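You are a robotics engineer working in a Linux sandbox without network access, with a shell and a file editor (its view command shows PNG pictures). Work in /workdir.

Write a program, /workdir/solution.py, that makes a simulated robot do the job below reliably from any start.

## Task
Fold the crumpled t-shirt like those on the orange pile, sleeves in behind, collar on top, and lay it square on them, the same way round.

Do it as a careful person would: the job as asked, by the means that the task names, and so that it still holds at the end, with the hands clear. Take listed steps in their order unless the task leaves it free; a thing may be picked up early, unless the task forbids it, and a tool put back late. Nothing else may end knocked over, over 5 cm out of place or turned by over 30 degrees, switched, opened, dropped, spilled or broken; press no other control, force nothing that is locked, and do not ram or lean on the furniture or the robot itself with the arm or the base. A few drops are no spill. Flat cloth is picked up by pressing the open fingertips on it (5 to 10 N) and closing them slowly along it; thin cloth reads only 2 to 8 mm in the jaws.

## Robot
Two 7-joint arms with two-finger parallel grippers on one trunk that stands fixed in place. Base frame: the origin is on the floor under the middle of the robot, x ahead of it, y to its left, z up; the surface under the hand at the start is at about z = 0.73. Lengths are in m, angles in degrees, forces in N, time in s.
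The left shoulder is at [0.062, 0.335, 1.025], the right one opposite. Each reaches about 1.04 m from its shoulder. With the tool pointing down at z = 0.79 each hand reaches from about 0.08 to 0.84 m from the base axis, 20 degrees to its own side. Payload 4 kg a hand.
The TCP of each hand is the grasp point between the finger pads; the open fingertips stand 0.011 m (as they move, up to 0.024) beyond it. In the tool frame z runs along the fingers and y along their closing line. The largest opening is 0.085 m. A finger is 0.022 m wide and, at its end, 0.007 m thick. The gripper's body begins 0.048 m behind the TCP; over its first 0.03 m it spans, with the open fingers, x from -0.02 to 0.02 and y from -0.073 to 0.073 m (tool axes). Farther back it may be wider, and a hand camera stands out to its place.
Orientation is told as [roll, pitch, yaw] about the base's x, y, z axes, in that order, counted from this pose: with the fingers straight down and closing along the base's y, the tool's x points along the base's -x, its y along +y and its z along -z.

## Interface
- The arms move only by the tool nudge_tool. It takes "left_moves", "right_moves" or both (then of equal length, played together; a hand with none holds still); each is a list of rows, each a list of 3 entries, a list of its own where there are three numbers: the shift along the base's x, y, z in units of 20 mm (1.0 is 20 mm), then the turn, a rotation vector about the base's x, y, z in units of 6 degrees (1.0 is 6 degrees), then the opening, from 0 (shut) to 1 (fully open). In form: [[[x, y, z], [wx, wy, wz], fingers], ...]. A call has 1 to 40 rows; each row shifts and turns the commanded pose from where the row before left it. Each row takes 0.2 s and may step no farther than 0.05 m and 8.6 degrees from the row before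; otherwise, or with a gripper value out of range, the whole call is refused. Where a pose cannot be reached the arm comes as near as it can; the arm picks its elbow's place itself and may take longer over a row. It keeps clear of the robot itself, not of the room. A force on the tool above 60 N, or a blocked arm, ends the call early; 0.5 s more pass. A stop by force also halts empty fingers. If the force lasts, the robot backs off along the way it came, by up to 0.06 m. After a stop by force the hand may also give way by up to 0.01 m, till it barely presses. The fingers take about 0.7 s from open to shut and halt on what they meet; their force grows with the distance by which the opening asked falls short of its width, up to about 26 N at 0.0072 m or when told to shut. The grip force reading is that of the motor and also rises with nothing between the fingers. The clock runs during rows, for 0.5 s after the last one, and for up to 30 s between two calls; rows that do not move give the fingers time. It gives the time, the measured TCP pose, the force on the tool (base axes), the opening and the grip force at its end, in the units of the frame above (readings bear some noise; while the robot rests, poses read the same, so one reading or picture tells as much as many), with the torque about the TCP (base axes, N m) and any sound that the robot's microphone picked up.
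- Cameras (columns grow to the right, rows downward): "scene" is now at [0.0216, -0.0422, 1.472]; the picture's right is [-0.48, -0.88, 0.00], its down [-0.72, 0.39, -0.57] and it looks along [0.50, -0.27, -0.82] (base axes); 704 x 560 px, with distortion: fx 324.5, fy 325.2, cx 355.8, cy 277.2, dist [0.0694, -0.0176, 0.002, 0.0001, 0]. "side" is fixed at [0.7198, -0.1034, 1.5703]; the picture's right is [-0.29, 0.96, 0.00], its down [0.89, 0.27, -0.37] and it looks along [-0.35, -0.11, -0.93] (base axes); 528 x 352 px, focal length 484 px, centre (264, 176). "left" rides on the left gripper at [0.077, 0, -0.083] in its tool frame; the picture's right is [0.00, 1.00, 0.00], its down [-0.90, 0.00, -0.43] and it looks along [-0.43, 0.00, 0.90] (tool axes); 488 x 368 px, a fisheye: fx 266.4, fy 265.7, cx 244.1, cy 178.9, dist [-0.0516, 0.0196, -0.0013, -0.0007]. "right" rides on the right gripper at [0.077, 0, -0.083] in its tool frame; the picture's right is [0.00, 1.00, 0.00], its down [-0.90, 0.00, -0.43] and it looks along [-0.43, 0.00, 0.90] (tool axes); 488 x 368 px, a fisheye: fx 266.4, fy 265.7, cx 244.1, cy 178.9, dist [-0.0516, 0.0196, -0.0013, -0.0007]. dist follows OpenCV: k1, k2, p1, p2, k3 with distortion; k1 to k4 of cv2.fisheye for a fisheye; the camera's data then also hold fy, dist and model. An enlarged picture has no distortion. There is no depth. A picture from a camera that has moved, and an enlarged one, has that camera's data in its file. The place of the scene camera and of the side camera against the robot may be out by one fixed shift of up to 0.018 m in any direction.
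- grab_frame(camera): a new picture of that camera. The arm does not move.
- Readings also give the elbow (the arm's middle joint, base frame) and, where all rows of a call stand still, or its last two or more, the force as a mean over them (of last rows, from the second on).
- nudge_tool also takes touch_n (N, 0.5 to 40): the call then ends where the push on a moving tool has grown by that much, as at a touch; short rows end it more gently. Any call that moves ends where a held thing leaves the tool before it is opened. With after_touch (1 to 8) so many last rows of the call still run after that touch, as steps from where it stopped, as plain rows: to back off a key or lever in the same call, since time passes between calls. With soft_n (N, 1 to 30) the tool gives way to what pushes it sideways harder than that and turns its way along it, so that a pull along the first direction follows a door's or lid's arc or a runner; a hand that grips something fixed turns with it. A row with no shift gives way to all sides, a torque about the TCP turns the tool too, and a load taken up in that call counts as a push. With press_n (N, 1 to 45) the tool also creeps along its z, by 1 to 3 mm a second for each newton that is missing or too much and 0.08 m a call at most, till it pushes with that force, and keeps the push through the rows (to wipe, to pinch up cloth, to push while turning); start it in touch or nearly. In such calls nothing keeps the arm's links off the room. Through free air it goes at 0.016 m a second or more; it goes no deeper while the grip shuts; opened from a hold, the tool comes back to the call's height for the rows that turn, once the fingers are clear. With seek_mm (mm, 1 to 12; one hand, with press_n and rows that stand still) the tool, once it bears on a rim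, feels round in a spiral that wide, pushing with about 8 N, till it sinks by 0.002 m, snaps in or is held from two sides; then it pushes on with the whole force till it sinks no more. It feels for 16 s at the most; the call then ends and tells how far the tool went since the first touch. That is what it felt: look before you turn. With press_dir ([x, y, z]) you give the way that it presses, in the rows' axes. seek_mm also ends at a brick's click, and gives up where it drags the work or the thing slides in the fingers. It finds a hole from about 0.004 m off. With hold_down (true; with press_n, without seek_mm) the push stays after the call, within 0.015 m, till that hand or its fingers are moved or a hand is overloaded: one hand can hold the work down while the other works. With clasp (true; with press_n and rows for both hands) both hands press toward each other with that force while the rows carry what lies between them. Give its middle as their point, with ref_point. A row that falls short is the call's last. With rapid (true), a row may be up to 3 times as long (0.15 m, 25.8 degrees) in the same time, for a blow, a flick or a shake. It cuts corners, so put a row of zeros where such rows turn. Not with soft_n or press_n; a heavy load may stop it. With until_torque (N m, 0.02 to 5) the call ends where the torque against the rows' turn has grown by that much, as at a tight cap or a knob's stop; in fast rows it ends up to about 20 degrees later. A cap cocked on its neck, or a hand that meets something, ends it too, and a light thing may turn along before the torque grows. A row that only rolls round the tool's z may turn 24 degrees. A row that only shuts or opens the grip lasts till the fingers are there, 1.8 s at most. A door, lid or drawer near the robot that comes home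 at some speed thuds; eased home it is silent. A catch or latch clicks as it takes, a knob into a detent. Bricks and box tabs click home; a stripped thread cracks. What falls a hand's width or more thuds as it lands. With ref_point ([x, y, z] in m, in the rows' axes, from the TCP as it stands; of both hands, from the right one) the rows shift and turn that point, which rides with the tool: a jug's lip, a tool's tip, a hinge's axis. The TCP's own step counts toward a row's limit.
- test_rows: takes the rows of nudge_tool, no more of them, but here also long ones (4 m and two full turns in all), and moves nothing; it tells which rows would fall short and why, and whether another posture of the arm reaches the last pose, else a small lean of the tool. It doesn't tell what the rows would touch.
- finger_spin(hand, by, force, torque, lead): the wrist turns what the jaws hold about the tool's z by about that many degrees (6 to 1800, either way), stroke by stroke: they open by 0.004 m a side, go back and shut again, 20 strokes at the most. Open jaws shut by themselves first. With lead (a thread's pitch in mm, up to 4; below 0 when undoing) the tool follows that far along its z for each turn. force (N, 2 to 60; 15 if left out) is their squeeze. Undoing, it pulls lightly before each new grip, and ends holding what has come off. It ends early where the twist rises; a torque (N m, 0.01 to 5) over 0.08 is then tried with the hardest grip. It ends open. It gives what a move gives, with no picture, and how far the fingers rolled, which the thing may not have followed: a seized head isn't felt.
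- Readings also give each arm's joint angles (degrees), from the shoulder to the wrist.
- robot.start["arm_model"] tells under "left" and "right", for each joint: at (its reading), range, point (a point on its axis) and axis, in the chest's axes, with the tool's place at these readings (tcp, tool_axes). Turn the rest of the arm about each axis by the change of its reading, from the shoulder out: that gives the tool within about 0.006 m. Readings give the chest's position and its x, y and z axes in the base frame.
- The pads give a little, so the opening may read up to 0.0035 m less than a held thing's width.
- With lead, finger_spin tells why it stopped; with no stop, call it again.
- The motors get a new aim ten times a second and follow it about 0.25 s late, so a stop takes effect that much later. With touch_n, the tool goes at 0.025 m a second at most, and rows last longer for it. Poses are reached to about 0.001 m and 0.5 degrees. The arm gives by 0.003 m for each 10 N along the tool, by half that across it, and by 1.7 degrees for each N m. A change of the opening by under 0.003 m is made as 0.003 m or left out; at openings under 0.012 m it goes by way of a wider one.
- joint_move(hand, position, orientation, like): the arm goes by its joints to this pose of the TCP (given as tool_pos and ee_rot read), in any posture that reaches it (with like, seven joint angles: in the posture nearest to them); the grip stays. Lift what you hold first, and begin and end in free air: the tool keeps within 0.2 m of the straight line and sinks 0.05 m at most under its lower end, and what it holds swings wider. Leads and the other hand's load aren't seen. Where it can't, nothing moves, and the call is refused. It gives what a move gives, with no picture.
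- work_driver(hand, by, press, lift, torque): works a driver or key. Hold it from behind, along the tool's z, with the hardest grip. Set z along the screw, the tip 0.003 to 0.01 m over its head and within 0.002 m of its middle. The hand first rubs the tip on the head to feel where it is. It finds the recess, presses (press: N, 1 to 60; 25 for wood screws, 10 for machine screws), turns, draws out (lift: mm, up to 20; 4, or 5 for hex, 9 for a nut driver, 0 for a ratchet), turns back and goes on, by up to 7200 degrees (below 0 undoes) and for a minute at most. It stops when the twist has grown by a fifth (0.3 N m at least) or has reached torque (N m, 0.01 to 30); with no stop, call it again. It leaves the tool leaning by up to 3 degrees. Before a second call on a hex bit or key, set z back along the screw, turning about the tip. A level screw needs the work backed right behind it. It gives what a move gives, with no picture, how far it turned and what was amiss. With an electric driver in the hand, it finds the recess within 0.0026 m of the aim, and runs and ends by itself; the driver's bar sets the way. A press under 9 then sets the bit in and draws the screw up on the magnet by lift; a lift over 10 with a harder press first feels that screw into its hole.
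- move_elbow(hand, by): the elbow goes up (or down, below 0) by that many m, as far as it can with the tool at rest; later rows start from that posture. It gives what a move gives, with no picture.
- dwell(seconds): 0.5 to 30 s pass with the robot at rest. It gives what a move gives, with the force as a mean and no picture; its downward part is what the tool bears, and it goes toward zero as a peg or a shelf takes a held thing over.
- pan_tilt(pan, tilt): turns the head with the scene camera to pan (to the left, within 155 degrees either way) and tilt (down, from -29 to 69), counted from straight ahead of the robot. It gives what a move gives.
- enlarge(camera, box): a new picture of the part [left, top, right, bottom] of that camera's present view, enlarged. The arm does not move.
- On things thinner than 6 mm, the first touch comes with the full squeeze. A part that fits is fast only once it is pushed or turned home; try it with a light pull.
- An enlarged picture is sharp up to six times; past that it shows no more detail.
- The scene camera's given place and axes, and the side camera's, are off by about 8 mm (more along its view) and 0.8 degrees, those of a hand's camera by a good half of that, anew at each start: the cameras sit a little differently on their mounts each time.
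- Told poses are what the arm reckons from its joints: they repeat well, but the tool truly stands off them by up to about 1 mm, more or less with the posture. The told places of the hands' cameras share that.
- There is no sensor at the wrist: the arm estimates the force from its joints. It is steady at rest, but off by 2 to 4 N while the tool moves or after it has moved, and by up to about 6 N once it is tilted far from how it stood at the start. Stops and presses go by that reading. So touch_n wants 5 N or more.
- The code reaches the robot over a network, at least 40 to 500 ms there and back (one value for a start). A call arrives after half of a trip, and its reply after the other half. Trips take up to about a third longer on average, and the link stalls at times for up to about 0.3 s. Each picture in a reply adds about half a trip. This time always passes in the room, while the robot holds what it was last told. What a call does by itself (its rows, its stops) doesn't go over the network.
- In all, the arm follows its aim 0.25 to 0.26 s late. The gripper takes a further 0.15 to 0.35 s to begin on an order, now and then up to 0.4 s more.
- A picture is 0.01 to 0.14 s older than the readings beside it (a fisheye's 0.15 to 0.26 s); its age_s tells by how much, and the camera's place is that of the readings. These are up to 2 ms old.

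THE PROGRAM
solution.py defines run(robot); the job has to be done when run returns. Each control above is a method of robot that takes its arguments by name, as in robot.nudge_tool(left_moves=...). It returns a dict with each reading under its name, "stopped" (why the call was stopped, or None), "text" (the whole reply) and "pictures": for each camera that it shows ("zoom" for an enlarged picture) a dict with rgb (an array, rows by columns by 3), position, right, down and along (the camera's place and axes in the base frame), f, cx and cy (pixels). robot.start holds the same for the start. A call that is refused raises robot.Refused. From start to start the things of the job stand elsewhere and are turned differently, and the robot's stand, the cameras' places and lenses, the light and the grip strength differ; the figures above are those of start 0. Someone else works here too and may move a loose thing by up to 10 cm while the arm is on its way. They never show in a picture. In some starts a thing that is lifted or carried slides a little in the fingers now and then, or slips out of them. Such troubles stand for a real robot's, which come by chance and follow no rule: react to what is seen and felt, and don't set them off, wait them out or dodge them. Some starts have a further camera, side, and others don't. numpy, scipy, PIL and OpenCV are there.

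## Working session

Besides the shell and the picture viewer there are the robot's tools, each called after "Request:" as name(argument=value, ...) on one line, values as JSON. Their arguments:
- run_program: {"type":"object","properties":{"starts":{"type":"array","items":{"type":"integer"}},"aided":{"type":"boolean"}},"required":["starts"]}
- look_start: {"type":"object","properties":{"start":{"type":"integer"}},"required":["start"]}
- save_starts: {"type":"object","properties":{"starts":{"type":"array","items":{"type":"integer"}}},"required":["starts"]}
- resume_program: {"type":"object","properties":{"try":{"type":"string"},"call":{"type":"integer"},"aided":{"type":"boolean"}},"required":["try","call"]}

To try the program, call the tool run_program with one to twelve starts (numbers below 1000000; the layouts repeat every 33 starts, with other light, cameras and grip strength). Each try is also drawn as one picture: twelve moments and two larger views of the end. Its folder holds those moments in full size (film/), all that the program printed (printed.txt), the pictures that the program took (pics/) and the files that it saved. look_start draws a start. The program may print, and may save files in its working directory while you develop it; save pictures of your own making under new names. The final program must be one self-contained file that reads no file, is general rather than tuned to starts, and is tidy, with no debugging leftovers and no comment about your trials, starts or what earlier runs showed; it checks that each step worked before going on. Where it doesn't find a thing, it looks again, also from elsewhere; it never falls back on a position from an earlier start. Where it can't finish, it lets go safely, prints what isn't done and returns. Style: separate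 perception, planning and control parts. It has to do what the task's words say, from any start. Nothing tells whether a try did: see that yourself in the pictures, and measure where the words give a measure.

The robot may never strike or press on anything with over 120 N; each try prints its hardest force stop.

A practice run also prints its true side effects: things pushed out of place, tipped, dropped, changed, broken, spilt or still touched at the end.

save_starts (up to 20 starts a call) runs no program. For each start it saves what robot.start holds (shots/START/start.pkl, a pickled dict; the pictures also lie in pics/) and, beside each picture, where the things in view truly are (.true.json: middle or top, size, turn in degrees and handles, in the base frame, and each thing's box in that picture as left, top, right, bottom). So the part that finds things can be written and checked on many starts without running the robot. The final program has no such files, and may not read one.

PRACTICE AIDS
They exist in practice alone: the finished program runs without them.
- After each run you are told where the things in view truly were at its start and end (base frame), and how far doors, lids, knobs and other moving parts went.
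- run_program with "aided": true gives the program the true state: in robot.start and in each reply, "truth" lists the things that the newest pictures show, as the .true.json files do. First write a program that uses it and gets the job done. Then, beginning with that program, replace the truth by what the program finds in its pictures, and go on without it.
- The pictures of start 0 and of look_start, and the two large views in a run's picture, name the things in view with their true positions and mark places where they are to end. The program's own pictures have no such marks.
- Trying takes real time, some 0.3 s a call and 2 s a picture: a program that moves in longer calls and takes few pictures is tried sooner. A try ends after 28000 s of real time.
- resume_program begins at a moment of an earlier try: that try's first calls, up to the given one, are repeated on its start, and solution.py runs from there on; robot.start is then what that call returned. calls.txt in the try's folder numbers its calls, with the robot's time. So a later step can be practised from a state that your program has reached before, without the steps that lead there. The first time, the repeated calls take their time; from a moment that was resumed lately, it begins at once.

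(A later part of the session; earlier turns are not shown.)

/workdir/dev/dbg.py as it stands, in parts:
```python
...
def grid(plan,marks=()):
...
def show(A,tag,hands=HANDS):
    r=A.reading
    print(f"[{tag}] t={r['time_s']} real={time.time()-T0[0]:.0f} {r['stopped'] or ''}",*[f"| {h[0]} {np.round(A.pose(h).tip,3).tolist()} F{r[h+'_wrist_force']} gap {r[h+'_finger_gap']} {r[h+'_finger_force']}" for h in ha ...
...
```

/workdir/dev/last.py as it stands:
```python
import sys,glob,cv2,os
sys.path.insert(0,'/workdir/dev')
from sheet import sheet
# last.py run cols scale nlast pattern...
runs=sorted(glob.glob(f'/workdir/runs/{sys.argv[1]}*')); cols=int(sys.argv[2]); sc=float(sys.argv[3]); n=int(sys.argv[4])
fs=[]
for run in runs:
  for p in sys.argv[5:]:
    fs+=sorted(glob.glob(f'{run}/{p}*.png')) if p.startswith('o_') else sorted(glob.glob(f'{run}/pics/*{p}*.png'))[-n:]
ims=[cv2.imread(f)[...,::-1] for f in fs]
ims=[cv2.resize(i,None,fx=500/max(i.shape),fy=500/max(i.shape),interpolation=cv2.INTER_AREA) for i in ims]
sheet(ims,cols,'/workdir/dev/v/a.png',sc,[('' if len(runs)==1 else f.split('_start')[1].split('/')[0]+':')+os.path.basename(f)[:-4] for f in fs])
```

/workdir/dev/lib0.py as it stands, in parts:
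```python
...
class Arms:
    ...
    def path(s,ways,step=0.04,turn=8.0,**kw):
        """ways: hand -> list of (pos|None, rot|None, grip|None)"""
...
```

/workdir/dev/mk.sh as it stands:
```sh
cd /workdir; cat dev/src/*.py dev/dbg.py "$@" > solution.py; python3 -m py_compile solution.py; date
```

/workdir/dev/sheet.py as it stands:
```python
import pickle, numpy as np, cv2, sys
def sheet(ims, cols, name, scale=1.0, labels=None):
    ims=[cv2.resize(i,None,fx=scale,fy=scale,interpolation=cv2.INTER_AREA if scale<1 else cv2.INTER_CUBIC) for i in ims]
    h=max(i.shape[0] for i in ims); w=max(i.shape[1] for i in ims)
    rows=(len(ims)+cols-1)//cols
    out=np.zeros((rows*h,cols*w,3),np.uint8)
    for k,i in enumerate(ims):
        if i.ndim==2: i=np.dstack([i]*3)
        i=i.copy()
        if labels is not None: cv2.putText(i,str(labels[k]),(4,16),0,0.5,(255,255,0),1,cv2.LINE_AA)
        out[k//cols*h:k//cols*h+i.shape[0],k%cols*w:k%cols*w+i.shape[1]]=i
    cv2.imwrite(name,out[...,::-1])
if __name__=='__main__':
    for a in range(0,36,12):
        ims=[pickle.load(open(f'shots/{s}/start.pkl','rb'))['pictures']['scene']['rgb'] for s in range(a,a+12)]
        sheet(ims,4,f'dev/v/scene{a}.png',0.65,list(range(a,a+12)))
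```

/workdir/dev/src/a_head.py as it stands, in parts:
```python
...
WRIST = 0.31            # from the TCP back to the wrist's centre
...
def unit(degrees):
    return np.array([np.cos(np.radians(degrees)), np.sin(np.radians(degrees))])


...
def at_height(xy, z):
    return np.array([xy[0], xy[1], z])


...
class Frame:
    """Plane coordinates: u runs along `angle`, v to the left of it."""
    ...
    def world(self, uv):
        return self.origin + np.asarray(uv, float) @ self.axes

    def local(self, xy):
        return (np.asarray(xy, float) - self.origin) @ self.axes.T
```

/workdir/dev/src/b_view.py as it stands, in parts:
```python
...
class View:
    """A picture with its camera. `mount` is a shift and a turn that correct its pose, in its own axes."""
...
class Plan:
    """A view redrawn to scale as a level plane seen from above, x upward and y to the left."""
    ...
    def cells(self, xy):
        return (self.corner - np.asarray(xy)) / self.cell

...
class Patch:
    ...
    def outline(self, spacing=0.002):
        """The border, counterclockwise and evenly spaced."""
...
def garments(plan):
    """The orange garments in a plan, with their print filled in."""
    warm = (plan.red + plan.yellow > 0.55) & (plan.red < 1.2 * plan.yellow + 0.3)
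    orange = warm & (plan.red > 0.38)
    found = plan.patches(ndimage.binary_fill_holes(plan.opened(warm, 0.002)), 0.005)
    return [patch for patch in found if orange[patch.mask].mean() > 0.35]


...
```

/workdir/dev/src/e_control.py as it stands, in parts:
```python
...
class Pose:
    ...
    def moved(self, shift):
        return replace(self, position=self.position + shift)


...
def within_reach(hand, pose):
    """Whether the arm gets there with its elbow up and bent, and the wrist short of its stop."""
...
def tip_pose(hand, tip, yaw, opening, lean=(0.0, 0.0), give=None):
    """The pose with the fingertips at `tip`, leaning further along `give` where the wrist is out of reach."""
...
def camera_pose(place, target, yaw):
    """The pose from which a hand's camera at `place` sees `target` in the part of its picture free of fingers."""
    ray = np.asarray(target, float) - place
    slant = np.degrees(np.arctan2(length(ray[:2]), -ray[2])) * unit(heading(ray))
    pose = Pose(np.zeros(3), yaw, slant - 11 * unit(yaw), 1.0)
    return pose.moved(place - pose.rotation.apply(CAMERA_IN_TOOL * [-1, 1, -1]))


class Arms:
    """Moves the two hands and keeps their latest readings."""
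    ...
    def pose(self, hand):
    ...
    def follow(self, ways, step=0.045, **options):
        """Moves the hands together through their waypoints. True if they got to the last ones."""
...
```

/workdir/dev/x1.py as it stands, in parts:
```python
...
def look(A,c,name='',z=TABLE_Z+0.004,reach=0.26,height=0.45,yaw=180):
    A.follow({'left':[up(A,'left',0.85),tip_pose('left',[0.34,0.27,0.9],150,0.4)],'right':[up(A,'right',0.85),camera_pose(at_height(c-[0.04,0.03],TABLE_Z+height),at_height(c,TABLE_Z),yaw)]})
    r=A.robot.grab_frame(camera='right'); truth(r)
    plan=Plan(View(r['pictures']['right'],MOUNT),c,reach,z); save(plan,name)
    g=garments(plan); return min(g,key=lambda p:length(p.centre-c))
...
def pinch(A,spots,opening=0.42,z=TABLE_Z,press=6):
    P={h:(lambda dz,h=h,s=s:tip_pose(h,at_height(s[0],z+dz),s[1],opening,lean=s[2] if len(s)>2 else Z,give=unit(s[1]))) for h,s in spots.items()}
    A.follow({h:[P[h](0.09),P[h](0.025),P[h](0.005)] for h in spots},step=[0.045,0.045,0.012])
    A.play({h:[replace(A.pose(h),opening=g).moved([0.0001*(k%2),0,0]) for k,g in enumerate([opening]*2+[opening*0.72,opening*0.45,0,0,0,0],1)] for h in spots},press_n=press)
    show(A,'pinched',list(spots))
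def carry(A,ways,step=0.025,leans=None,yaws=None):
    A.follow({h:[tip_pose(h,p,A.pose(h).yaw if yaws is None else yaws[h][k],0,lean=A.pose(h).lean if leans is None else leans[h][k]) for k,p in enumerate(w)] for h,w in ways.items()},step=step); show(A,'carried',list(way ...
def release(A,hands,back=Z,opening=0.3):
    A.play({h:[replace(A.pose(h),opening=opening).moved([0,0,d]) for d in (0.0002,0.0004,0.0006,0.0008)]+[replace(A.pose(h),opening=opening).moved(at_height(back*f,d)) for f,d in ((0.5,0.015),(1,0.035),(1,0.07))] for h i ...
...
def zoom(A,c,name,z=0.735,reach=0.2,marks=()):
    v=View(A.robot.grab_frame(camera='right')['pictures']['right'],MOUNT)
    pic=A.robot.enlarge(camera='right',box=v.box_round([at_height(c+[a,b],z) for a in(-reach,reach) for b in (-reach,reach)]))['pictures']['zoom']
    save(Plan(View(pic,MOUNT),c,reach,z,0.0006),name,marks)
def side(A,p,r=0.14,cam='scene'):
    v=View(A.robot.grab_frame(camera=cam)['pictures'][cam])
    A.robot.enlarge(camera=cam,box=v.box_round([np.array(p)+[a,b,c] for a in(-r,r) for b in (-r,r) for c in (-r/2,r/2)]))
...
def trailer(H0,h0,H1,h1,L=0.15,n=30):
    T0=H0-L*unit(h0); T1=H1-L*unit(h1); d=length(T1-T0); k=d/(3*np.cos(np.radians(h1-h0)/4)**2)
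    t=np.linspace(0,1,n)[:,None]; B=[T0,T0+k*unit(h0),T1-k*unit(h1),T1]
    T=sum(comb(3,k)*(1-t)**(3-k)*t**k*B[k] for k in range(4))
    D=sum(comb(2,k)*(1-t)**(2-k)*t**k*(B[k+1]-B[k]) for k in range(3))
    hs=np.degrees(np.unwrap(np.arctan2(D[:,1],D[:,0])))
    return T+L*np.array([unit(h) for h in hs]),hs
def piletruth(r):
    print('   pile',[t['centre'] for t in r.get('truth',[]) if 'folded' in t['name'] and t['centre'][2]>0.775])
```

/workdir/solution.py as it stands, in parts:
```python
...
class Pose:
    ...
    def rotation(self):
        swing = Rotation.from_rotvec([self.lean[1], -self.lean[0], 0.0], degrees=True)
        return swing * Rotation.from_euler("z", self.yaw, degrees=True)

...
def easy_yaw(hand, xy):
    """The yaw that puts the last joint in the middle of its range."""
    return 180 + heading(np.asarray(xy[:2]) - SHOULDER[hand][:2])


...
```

View /workdir/dev/v/a.png

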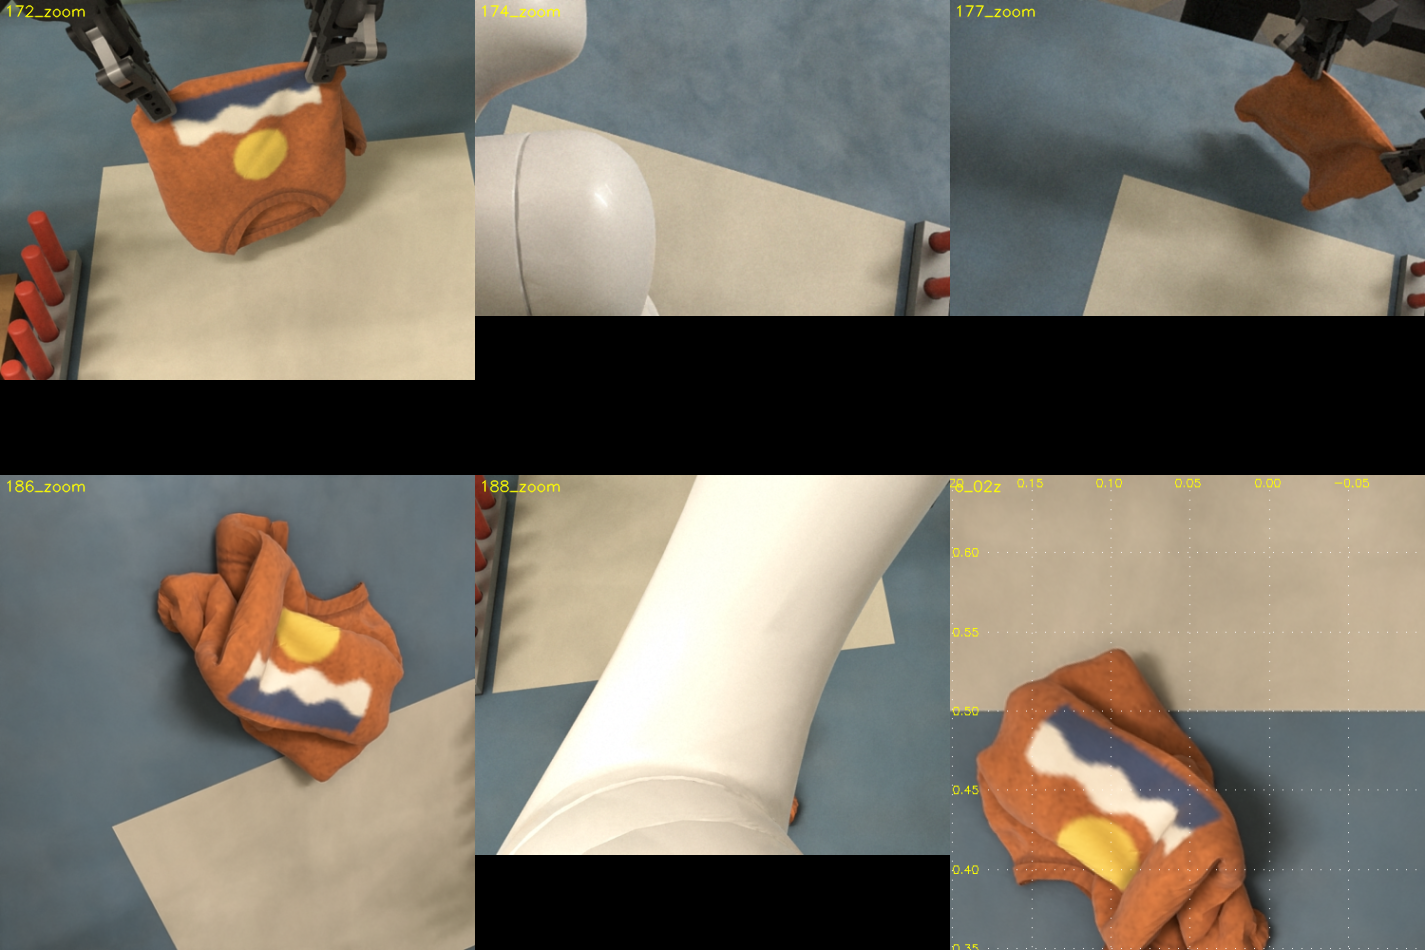

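```bash
cd /workdir
cat > dev/e2.py <<'E'
def run(robot):
    A=Arms(robot)
    F=Frame(np.array([0.574,0.056]),14); V=unit(104)
    pinch(A,{'left':(F.world([0.010,0.061]),284,-15*V),'right':(F.world([0.010,-0.061]),104,15*V)},opening=0.5)
    S=(('left',1),('right',-1))
    way=[(0.01,0.76),(0.02,0.82),(0.03,0.875),(0.02,0.925)]
    carry(A,{h:[at_height(F.world([u,s*0.061]),z) for u,z in way] for h,s in S},step=0.03)
    G=Frame(np.array([0.60,0.0]),0); V=unit(90)
    def go(way):
        n=len(way)
        carry(A,{h:[at_height(G.world([u,s*0.061]),z) for u,z in way] for h,s in S},step=0.03,yaws={h:[180+s*90]*n for h,s in S},leans={h:[-s*15*V]*n for h,s in S})
    go([(-0.18,0.93),(-0.16,0.895),(-0.10,0.865)]); side(A,[0.48,0.0,0.8],cam='side')
    go([(-0.045,0.81),(-0.015,0.765),(0.0,0.745)])
    release(A,['left','right'],back=0.03*unit(0),opening=0.4)
    A.follow({'left':[A.pose('left').moved([0,0.1,0.08])],'right':[A.pose('right').moved([0,-0.1,0.08])]})
    c=G.world([-0.08,0])
    g=look(A,c+[0.03,0],'a',height=0.36,z=0.74); zoom(A,c,'z',reach=0.15,z=0.745); show(A,'a'); side(A,[*c,0.75])
    q=G.local(g.points); print(q.min(0),q.max(0))
    C=g.points[np.argmax(g.points@unit(45))]; h0=45
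    H0=C-0.018*unit(h0)
    pinch(A,{'right':(H0,h0+270)},opening=0.45)
    P=Frame(np.array([0.61,-0.436]),0); h1=-133
    H1=P.world([-0.089,-0.0815])-0.022*unit(h1)
    H,hs=trailer(H0,h0,H1,h1)
    dist=np.linalg.norm(np.maximum(np.abs(P.local(H))-[0.089,0.0815],0),axis=1)
    z=np.interp(dist,[0.0,0.10],[0.85,0.748]); left=np.linalg.norm(H-H1,axis=1); z=np.minimum(z,0.815+0.4*left)
    print(np.c_[H,z,hs].round(2)[::3].tolist())
    W=[at_height(a,b) for a,b in zip(H,z)]
    A.robot.pan_tilt(pan=-20,tilt=48)
    for a,b in ((1,12),(12,22),(22,26),(26,30)):
        carry(A,{'right':W[a:b]},yaws={'right':hs[a:b]+270},leans={'right':[Z]*(b-a)},step=0.03)
        side(A,W[b-1]-at_height(0.1*unit(hs[b-1]),0),r=0.16,cam='side'); piletruth(robot.grab_frame(camera='scene'))
    release(A,['right'],opening=0.45)
    c=P.origin
    g=look(A,c,'a',height=0.40,z=0.805); zoom(A,c,'z',reach=0.15,z=0.805); show(A,'a')
    side(A,[*c,0.8])
E
sh dev/mk.sh dev/x1.py dev/e2.py
```

```text
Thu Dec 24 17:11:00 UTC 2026
```

Request:
resume_program(try="015_start0", call=121, aided=true)

```text
start 0: the program ran to its end; ended at 332 s after 41 calls; force stops 0; side effects: none; picture: runs/022_start0/film.png
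truly, at the start (base frame, m): crumpled t-shirt middle [0.604, -0.153, 0.75], its own corners (two of the hem, then the upper outer ends) [[0.652, -0.257, 0.732], [0.564, -0.174, 0.731], [0.611, -0.087, 0.731], [0.682, -0.17, 0.737]], the middle of its top edge [0.62, -0.197, 0.742], 27% lying open; folded orange t-shirt middle [0.61, -0.436, 0.78], turned -90.0 degrees; folded orange t-shirt middle [0.615, -0.432, 0.76], turned -89.0 degrees; red peg middle [0.52, 0.287, 0.774], turned -90.0 degrees; red peg middle [0.56, 0.287, 0.774], turned -90.0 degrees; folded orange t-shirt middle [0.608, -0.44, 0.74], turned -91.0 degrees; red peg middle [0.6, 0.287, 0.774], turned -90.0 degrees; red peg middle [0.64, 0.287, 0.774], turned -90.0 degrees; red peg middle [0.68, 0.287, 0.774], turned -90.0 degrees; red peg middle [0.72, 0.287, 0.774], turned -90.0 degrees
truly, at the end (base frame, m): crumpled t-shirt middle [0.582, -0.432, 0.799], its own corners (two of the hem, then the upper outer ends) [[0.636, -0.34, 0.744], [0.638, -0.481, 0.799], [0.617, -0.433, 0.797], [0.58, -0.422, 0.796]], the middle of its top edge [0.689, -0.434, 0.792], 35% lying open; red peg middle [0.52, 0.287, 0.774], turned -90.0 degrees; red peg middle [0.56, 0.287, 0.774], turned -90.0 degrees; folded orange t-shirt middle [0.615, -0.432, 0.76], turned -89.0 degrees; red peg middle [0.6, 0.287, 0.774], turned -90.0 degrees; folded orange t-shirt middle [0.608, -0.44, 0.74], turned -91.0 degrees; red peg middle [0.64, 0.287, 0.774], turned -90.0 degrees; red peg middle [0.68, 0.287, 0.774], turned -90.0 degrees; red peg middle [0.72, 0.287, 0.774], turned -90.0 degrees
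[pinched] t=277.6 real=95  | l [0.571, 0.118, 0.739] F[-0.4, 0.7, 6.0] gap 0.0072 18.4 | r [0.6, -0.002, 0.74] F[-0.1, 0.6, 6.9] gap 0.0065 13.2
[carried] t=280.1 real=113  | l [0.577, 0.12, 0.922] F[1.0, -1.0, -0.5] gap 0.0068 17.4 | r [0.606, 0.001, 0.922] F[-0.3, 1.5, 1.6] gap 0.0061 12.4
[carried] t=284.0 real=139  | l [0.5, 0.061, 0.866] F[-0.1, -1.6, 0.3] gap 0.0068 17.0 | r [0.499, -0.061, 0.865] F[-0.5, 1.4, 1.4] gap 0.0061 12.4
[carried] t=286.8 real=162  | l [0.599, 0.061, 0.745] F[0.6, -1.5, 1.5] gap 0.0068 17.7 | r [0.6, -0.06, 0.746] F[-1.8, 1.9, 3.2] gap 0.0061 12.7
   truth [[0.518, -0.11, 0.732], [0.517, 0.039, 0.731], [0.534, 0.002, 0.741], [0.571, -0.003, 0.735]] [0.453, -0.008, 0.732] top 0.769 open 0.36
[a] t=296.5 real=192  | l [0.34, 0.272, 0.9] F[-0.6, -0.7, -0.8] gap 0.0338 0.1 | r [0.467, -0.021, 0.965] F[0.9, 0.5, 2.2] gap 0.0851 0.0
[-0.164 -0.117] [0.039 0.09 ]
[pinched] t=307.3 real=226  | r [0.607, 0.075, 0.737] F[-1.1, 0.0, 5.7] gap 0.0068 19.2
[[0.61, 0.07, 0.75, 45.0], [0.69, 0.07, 0.75, 24.56], [0.75, 0.01, 0.75, -4.45], [0.77, -0.08, 0.75, -33.92], [0.76, -0.16, 0.75, -55.83], [0.75, -0.23, 0.75, -71.47], [0.73, -0.3, 0.78, -84.13], [0.7, -0.36, 0.85, -96.04], [0.65, -0.43, 0.85, -108.62], [0.59, -0.48, 0.84, -122.71]]
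[carried] t=313.4 real=269  | r [0.766, -0.133, 0.746] F[-0.5, 1.5, 2.0] gap 0.0065 18.3
   pile [[0.61, -0.436, 0.78]]
[carried] t=318.1 real=300  | r [0.701, -0.364, 0.846] F[-0.9, 1.2, 0.3] gap 0.0065 17.7
   pile [[0.61, -0.436, 0.78]]
[carried] t=321.0 real=320  | r [0.634, -0.445, 0.85] F[0.5, 0.7, 0.6] gap 0.0065 17.1
   pile [[0.61, -0.436, 0.78]]
[carried] t=324.2 real=345  | r [0.536, -0.502, 0.815] F[0.4, 0.7, 0.9] gap 0.0065 17.0
   pile [[0.61, -0.437, 0.78]]
   truth [[0.636, -0.34, 0.744], [0.638, -0.481, 0.799], [0.617, -0.433, 0.797], [0.58, -0.422, 0.796]] [0.689, -0.434, 0.792] top 0.826 open 0.35
[a] t=330.2 real=377  | l [0.34, 0.27, 0.9] F[0.6, -0.6, 0.3] gap 0.0338 0.0 | r [0.527, -0.458, 1.005] F[-0.3, 1.3, 0.4] gap 0.0851 0.0
```

```bash
cd /workdir; python3 dev/last.py 022 4 0.9 9 zoom o_02 o_04; tail -1 runs/022_start0/calls.txt
```

```text
162 332.1 s enlarge
```

View /workdir/dev/v/a.png

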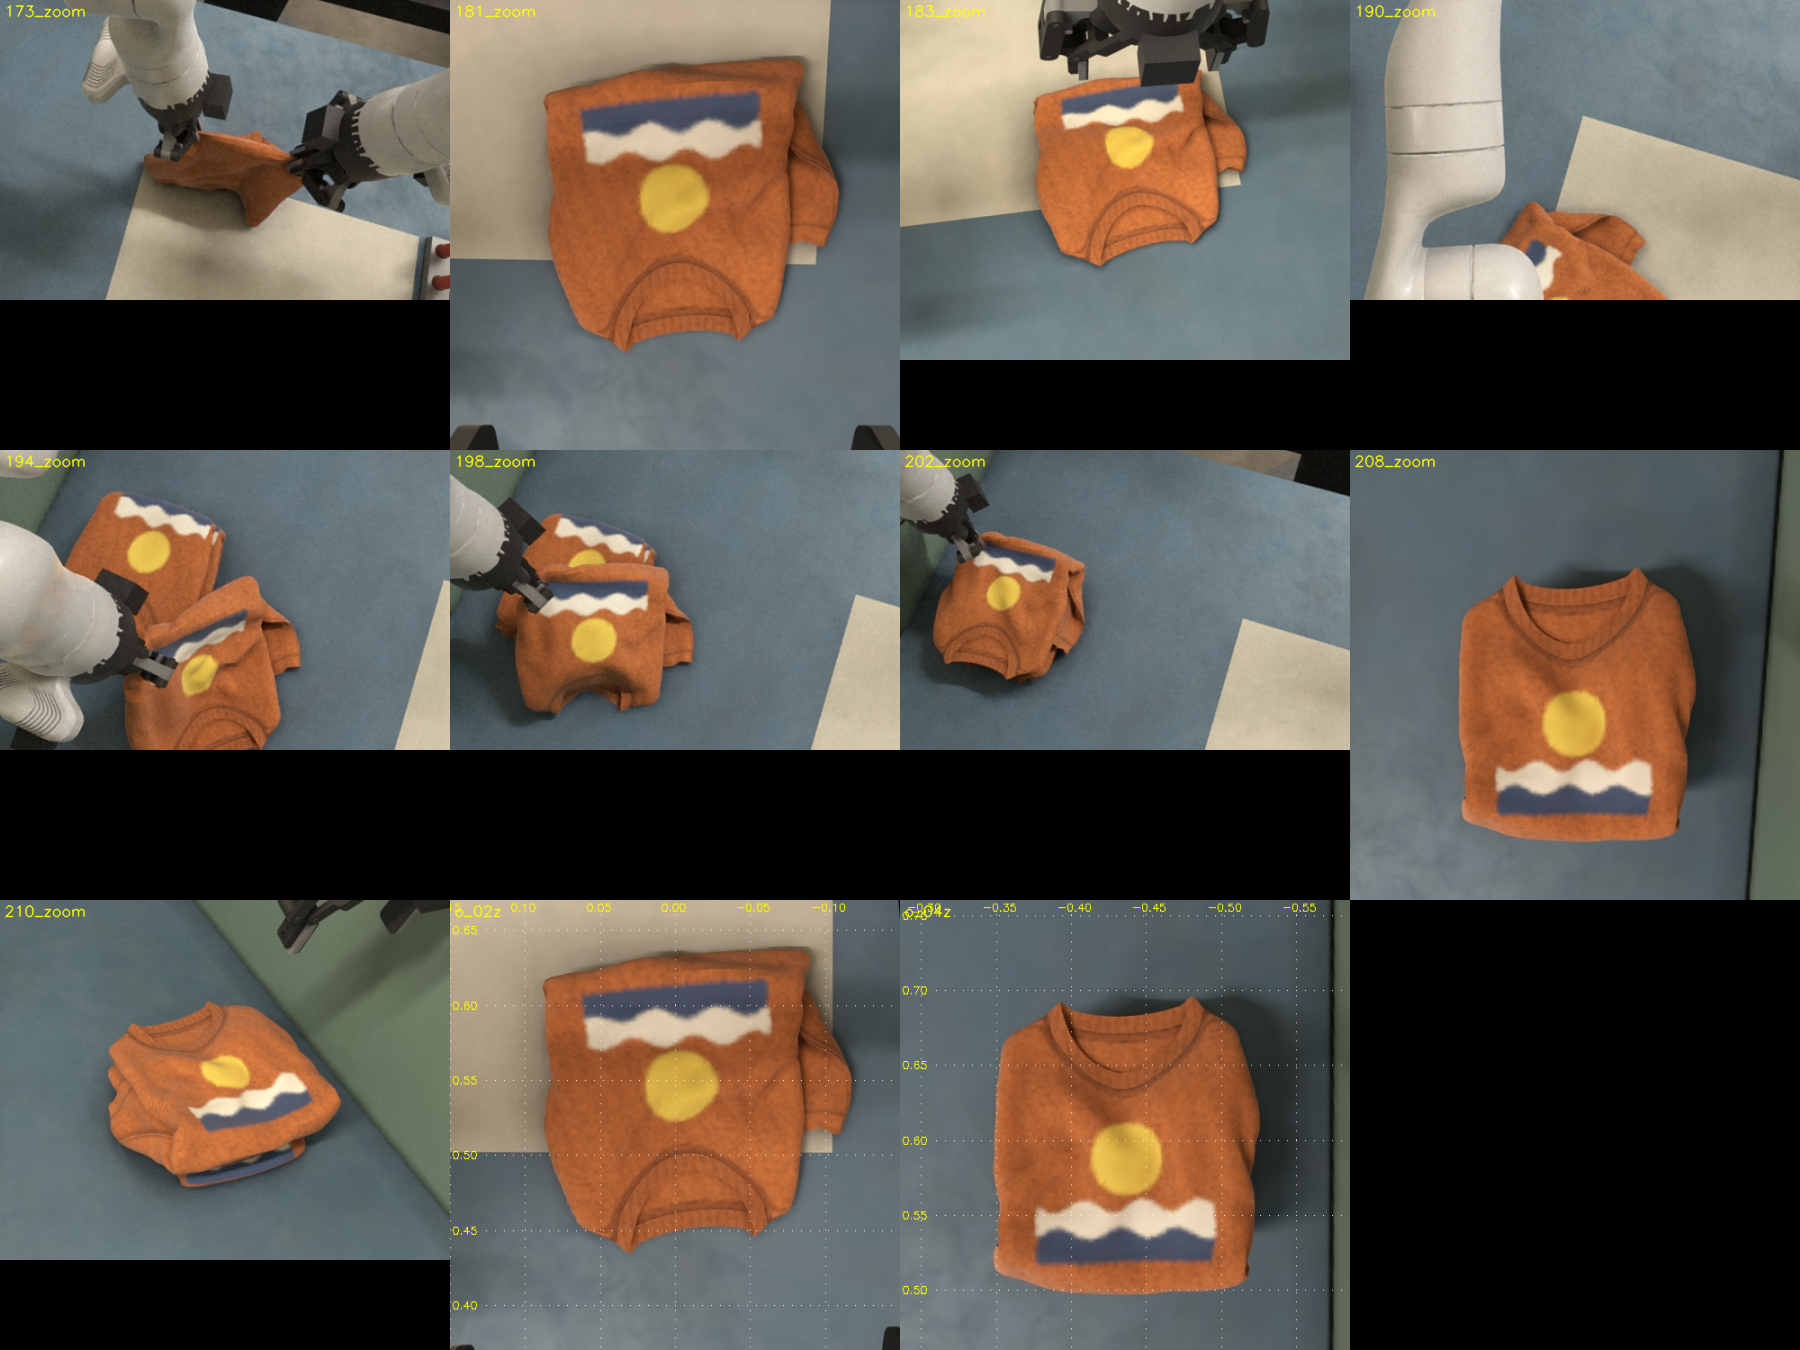

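```bash
cd /workdir
cat > dev/off.py <<'E'
import sys,glob,pickle,os
src=''.join(open(f).read() for f in sorted(glob.glob('/workdir/dev/src/*.py')))+open('/workdir/dev/dbg.py').read()
exec(compile(src,'src','exec'),globals())
sys.path.insert(0,'/workdir/dev')
from sheet import sheet
def load(f):
    d=pickle.load(open(f,'rb')); v=View(d['picture'],d.get('mount',(0,)*6))
    if 'mount' not in d: v.position=d['position']
    return Plan(v,d['centre'],d['reach'],d['z'],d['cell'])
def draw(im,plan,pts,col,closed=False,th=1):
    cv2.polylines(im,[np.round(plan.cells(np.asarray(pts))[:,::-1]).astype(np.int32)],closed,col,th)
def dot(im,plan,p,col,r=3):
    a,b=plan.cells(p[:2]); cv2.circle(im,(int(b),int(a)),r,col,-1)
E
python3 - <<'E'
exec(open('dev/off.py').read())
p=load('runs/019_start0/o_02z.pkl'); g=max(garments(p),key=lambda g:g.area); o=g.outline()
print(g.area)
F=Frame(np.array([0.359,-0.028]),3.3)
q=F.local(o)
import cv2
ap=cv2.approxPolyDP((q*1e4).astype(np.int32),22,True)[:,0]/1e4
print(ap.round(3).tolist())
im=grid(p); draw(im,p,F.world(ap),(0,255,0),True); draw(im,p,F.world(ap*[1,-1]),(255,255,0),True)
cv2.imwrite('dev/v/a.png',im[...,::-1])
E
```

```text
0.09157211999999998
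[[0.283, -0.144], [0.31, -0.098], [0.321, -0.064], [0.334, -0.044], [0.327, -0.024], [0.325, -0.004], [0.328, 0.021], [0.338, 0.041], [0.304, 0.101], [0.298, 0.128], [0.286, 0.156], [0.252, 0.202], [0.246, 0.203], [0.185, 0.169], [0.194, 0.132], [0.03, 0.13], [0.001, 0.126], [-0.006, 0.11], [-0.003, -0.126], [0.182, -0.128], [0.187, -0.131], [0.181, -0.138], [0.18, -0.15], [0.187, -0.156], [0.273, -0.15]]
```

View /workdir/dev/v/a.png

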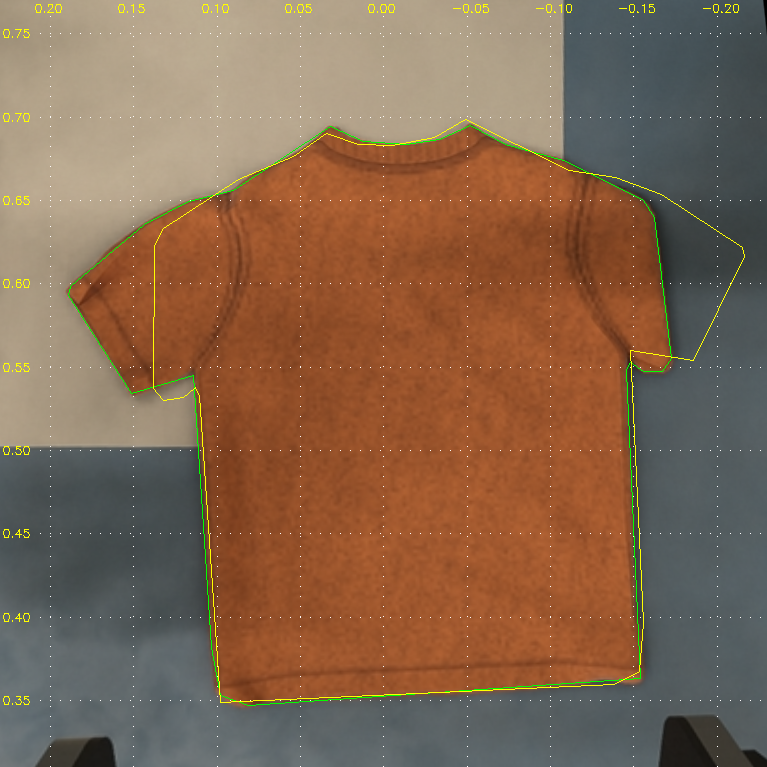

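```bash
cd /workdir
grep -n "pinch\|yaw\|Pose\|pose(" runs/005_start0/solution.py | tail -12 | cut -c1-200; grep -n "joint" runs/006_start0/printed.txt | head -8 | cut -c1-250; tail -22 runs/006_start0/solution.py | cut -c1-220
cat > dev/ik.py <<'E'
exec(open('/workdir/dev/off.py').read())
M=pickle.load(open('/workdir/shots/0/start.pkl','rb'))['arm_model']
CH=np.array([0,0,1.0247])
def fk(h,q):
    m=M[h]; R=np.eye(3); t=np.zeros(3); pts=[]
    for j,a in zip(m['joints'],q):
        p=np.array(j['point']); pts.append(R@p+t+CH)
        r=Rotation.from_rotvec(np.array(j['axis'])*np.radians(a-j['at'])).as_matrix()
        t=R@(p-r@p)+t; R=R@r
    return R@np.array(m['tcp'])+t+CH,R@np.array(m['tool_axes']).T,pts
def ik(h,pose,sw=0):
    az,s=easy_yaw(h,pose.position)-180,1 if h=='right' else -1
    q0=np.array([s*az,25,sw,90,0,65,s*(pose.yaw-az-180)],float)
    Rt=pose.rotation.as_matrix()@np.diag([-1,1,-1])
    def f(q):
        p,R,_=fk(h,q); return np.r_[(p-pose.position)*1000,Rotation.from_matrix(R@Rt.T).as_rotvec(degrees=True),(q[2]-sw)*0.1]
    r=least_squares(f,q0); return r.x.round(0).astype(int).tolist(),round(float(np.abs(r.fun[:6]).max()),1)
E
python3 - <<'E'
import pickle
M=pickle.load(open('shots/0/start.pkl','rb'))['arm_model']
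print(M['left'].keys()); print([ (j['range']) for j in M['left']['joints']] if 'joints' in M['left'] else M['left'])
E
```

```text
4:def rot(yaw=0,pitch=0,roll=0): return Rot.from_euler('xyz',[roll,pitch,yaw],degrees=True)
63:    def pinch(s,pts,open_=0.45,press=6,n=6,zt=0.73):
64:        """pts: hand -> (x,y,yaw)"""
67:        s.still(list(pts),[open_]*4+list(np.linspace(open_,0,n+1)[1:])+[0,0],press_n=press); s.show('pinched')
93:    A.pinch({'right':(0.642,-0.243,0)}); print(A.last['text']); print(time.time()-t0)
def ortho(cam,x0,x1,y0,y1,z,res=0.001):
    xs=np.arange(x1,x0,-res); ys=np.arange(y1,y0,-res)
    X,Y=np.meshgrid(xs,ys,indexing='ij')
    uv=project(cam,np.stack([X,Y,np.full_like(X,z)],-1)).astype(np.float32)
    return cv2.remap(cam['rgb'],uv[...,0]-0.5,uv[...,1]-0.5,cv2.INTER_CUBIC)

def tilt(deg,az,yaw):
    """fingers lean deg from straight down toward azimuth az"""
    a=np.radians(az); return Rot.from_rotvec(np.radians(deg)*np.array([np.sin(a),-np.cos(a),0]))*rot(yaw)
def run(robot):
    A=Arms(robot)
    t0=time.time()
    A.go(right=([0.50,-0.12,1.13],rot(170))); A.show('a')
    A.path({'left':[([0.45,0.2,1.0],rot(90),1),([0.5,0.10,0.96],tilt(65,-90,90),0.7)]}); A.show('b')
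    A.zoom([0.5,-0.1,0.95],0.6)
    A.snap('left')
    B=np.array(A.truth['own_corners'][1]); d=np.array([0,-np.sin(np.radians(65)),-np.cos(np.radians(65))])
    A.path({'left':[(B-0.06*d,),(B-0.002*d,)]},step=0.02); A.snap('left')
    A.still(['left'],[0.4,0.2,0,0,0,0]); A.show('grip'); A.snap('left')
    A.path({'left':[([0.5,0.03,0.98],tilt(45,-90,90)),([0.5,0.08,1.08],tilt(25,-90,90))],'right':[([0.5,-0.12,1.11],),([0.5,-0.12,1.08],)]},step=0.03); A.show('spread')
    A.zoom([0.5,-0.0,0.95],0.6)
    print(time.time()-t0)
dict_keys(['at', 'range', 'point', 'axis', 'slides', 'tcp', 'tool_axes'])
{'at': [21.63, 27.3, -20.21, 81.5, 9.59, 72.81, 137.44], 'range': [[-175.0, 175.0], [-126.0, 126.0], [-175.0, 175.0], [2.0, 145.0], [-175.0, 175.0], [-117.0, 117.0], [-175.0, 175.0]], 'point': [[0.06, 0.33, -0.1284], [0.062, 0.335, 0.0], [0.154, 0.3054, 0.187], [0.2397, 0.265, 0.3749], [0.3823, 0.1254, 0.3146], [0.4568, 0.0567, 0.2834], [0.4569, 0.0566, 0.116]], 'axis': [[0.0, 0.0, -1.0], [0.3685, 0.9296, 0.0], [0.4263, -0.169, 0.8886], [0.6313, 0.7592, -0.1585], [0.7038, -0.6466, -0.2943], [0.6768, 0.7362, 0.0008], [0.0015, -0.0003, -1.0]], 'slides': [False, False, False, False, False, False, False], 'tcp': [0.4571, 0.0565, -0.0261], 'tool_axes': [[-1.0, 0.0005, -0.0015], [0.0005, 1.0, -0.0003], [0.0015, -0.0003, -1.0]]}
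```

```bash
cd /workdir && python3 - <<'E'
s=open('dev/ik.py').read()
s=s.replace("for j,a in zip(m['joints'],q):\n","for k,a in enumerate(q):\n        j={n:m[n][k] for n in ('point','axis','at')}\n")
open('dev/ik.py','w').write(s)
E
python3 - <<'E'
exec(open('dev/ik.py').read())
Z=np.zeros(2)
def t(h,tip,yaw,lean=Z,name=''):
    p=tip_pose(h,tip,yaw,0,lean); print(name,h[0],tip,yaw,p.lean.round(),ik(h,p))
for yaw in (90,270):
  for az in (-90,-65):
    for back in (0,0.18):
        t('left',list((np.array([0.5,-0.08,0.94])-back*at_height(unit(az),0)).round(2)),yaw+az+90,65*unit(az),'B')
for P in ([0.56,-0.336],[0.56,-0.536],[0.71,-0.536],[0.71,-0.336]):
    p=at_height(P,0.79)
    for off,yaw in (([-0.03,0.16],180),([-0.04,0.10],265),([-0.03,0.02],120),([-0.02,0.0],180)):
        q=camera_pose(p+[*off,0.30],p,yaw); print(P,off,yaw,q.position.round(2),(q.position-WRIST*q.fingers).round(2),within_reach('right',q),ik('right',q))
t('right',[0.28,-0.37,0.93],180)
t('right',[0.5,-0.12,1.14],180)
E
```

```text
B l [np.float64(0.5), np.float64(-0.08), np.float64(0.94)] 90 [  0. -65.] ([14, 41, 0, 105, -86, 62, 142], 0.0)
B l [np.float64(0.5), np.float64(0.1), np.float64(0.94)] 90 [  0. -65.] ([-9, 41, 0, 106, -68, 74, 146], 0.0)
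B l [np.float64(0.5), np.float64(-0.08), np.float64(0.94)] 115 [ 27. -59.] ([23, 33, 0, 126, 51, -51, -17], 0.0)
B l [np.float64(0.42), np.float64(0.08), np.float64(0.94)] 115 [ 27. -59.] ([-6, 29, 0, 146, -106, 63, 174], 0.0)
B l [np.float64(0.5), np.float64(-0.08), np.float64(0.94)] 270 [  0. -65.] ([14, 41, 0, 105, -86, 62, -38], 0.0)
B l [np.float64(0.5), np.float64(0.1), np.float64(0.94)] 270 [  0. -65.] ([-9, 41, 0, 106, -68, 74, -34], 0.0)
B l [np.float64(0.5), np.float64(-0.08), np.float64(0.94)] 295 [ 27. -59.] ([23, 33, 0, 126, 51, -51, -197], 0.0)
B l [np.float64(0.42), np.float64(0.08), np.float64(0.94)] 295 [ 27. -59.] ([-6, 29, 0, 146, -106, 63, -6], 0.0)
[0.56, -0.336] [-0.03, 0.16] 180 [ 0.48 -0.22  1.  ] [ 0.4  -0.08  1.26] True ([37, 21, 0, 99, 35, 68, -53], 0.0)
[0.56, -0.336] [-0.04, 0.1] 265 [ 0.52 -0.32  1.02] [ 0.48 -0.28  1.32] True ([6, 17, 0, 92, 9, 63, 75], 0.0)
[0.56, -0.336] [-0.03, 0.02] 120 [ 0.51 -0.27  0.99] [ 0.45 -0.2   1.28] True ([18, 18, 0, 99, 19, 58, -88], 0.0)
[0.56, -0.336] [-0.02, 0.0] 180 [ 0.49 -0.34  0.99] [ 0.41 -0.34  1.29] True ([-1, 10, 0, 109, 0, 47, 1], 0.0)
[0.56, -0.536] [-0.03, 0.16] 180 [ 0.48 -0.42  1.  ] [ 0.4  -0.28  1.26] True ([9, 11, 0, 113, 40, 51, -34], 0.0)
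[0.56, -0.536] [-0.04, 0.1] 265 [ 0.52 -0.52  1.02] [ 0.48 -0.48  1.32] True ([-20, 21, 0, 87, 5, 62, 103], 0.0)
[0.56, -0.536] [-0.03, 0.02] 120 [ 0.51 -0.47  0.99] [ 0.45 -0.4   1.28] True ([-10, 16, 0, 101, 14, 50, -58], 0.0)
[0.56, -0.536] [-0.02, 0.0] 180 [ 0.49 -0.54  0.99] [ 0.41 -0.54  1.29] True ([-31, 17, 0, 99, -10, 52, 36], 0.0)
[0.71, -0.536] [-0.03, 0.16] 180 [ 0.63 -0.42  1.  ] [ 0.55 -0.28  1.26] True ([6, 29, 0, 86, 36, 56, -24], 0.0)
[0.71, -0.536] [-0.04, 0.1] 265 [ 0.67 -0.52  1.02] [ 0.63 -0.48  1.32] True ([-15, 41, 0, 53, 5, 76, 99], 0.0)
[0.71, -0.536] [-0.03, 0.02] 120 [ 0.66 -0.47  0.99] [ 0.6  -0.4   1.28] True ([-8, 35, 0, 71, 13, 62, -57], 0.0)
[0.71, -0.536] [-0.02, 0.0] 180 [ 0.64 -0.54  0.99] [ 0.56 -0.54  1.29] True ([-23, 34, 0, 71, -6, 61, 25], 0.0)
[0.71, -0.336] [-0.03, 0.16] 180 [ 0.63 -0.22  1.  ] [ 0.55 -0.08  1.26] True ([27, 36, 0, 72, 34, 73, -38], 0.0)
[0.71, -0.336] [-0.04, 0.1] 265 [ 0.67 -0.32  1.02] [ 0.63 -0.28  1.32] True ([5, 38, 0, 58, 8, 76, 79], 0.0)
[0.71, -0.336] [-0.03, 0.02] 120 [ 0.66 -0.27  0.99] [ 0.6  -0.2   1.28] True ([13, 37, 0, 68, 17, 68, -79], 0.0)
[0.71, -0.336] [-0.02, 0.0] 180 [ 0.64 -0.34  0.99] [ 0.56 -0.34  1.29] True ([-1, 29, 0, 81, 0, 56, 1], 0.0)
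 r [0.28, -0.37, 0.93] 180 [0. 0.] ([-11, -5, 0, 130, 0, 55, 11], 0.0)
 r [0.5, -0.12, 1.14] 180 [0. 0.] ([25, 25, 0, 52, 0, 103, -25], 0.0)
```

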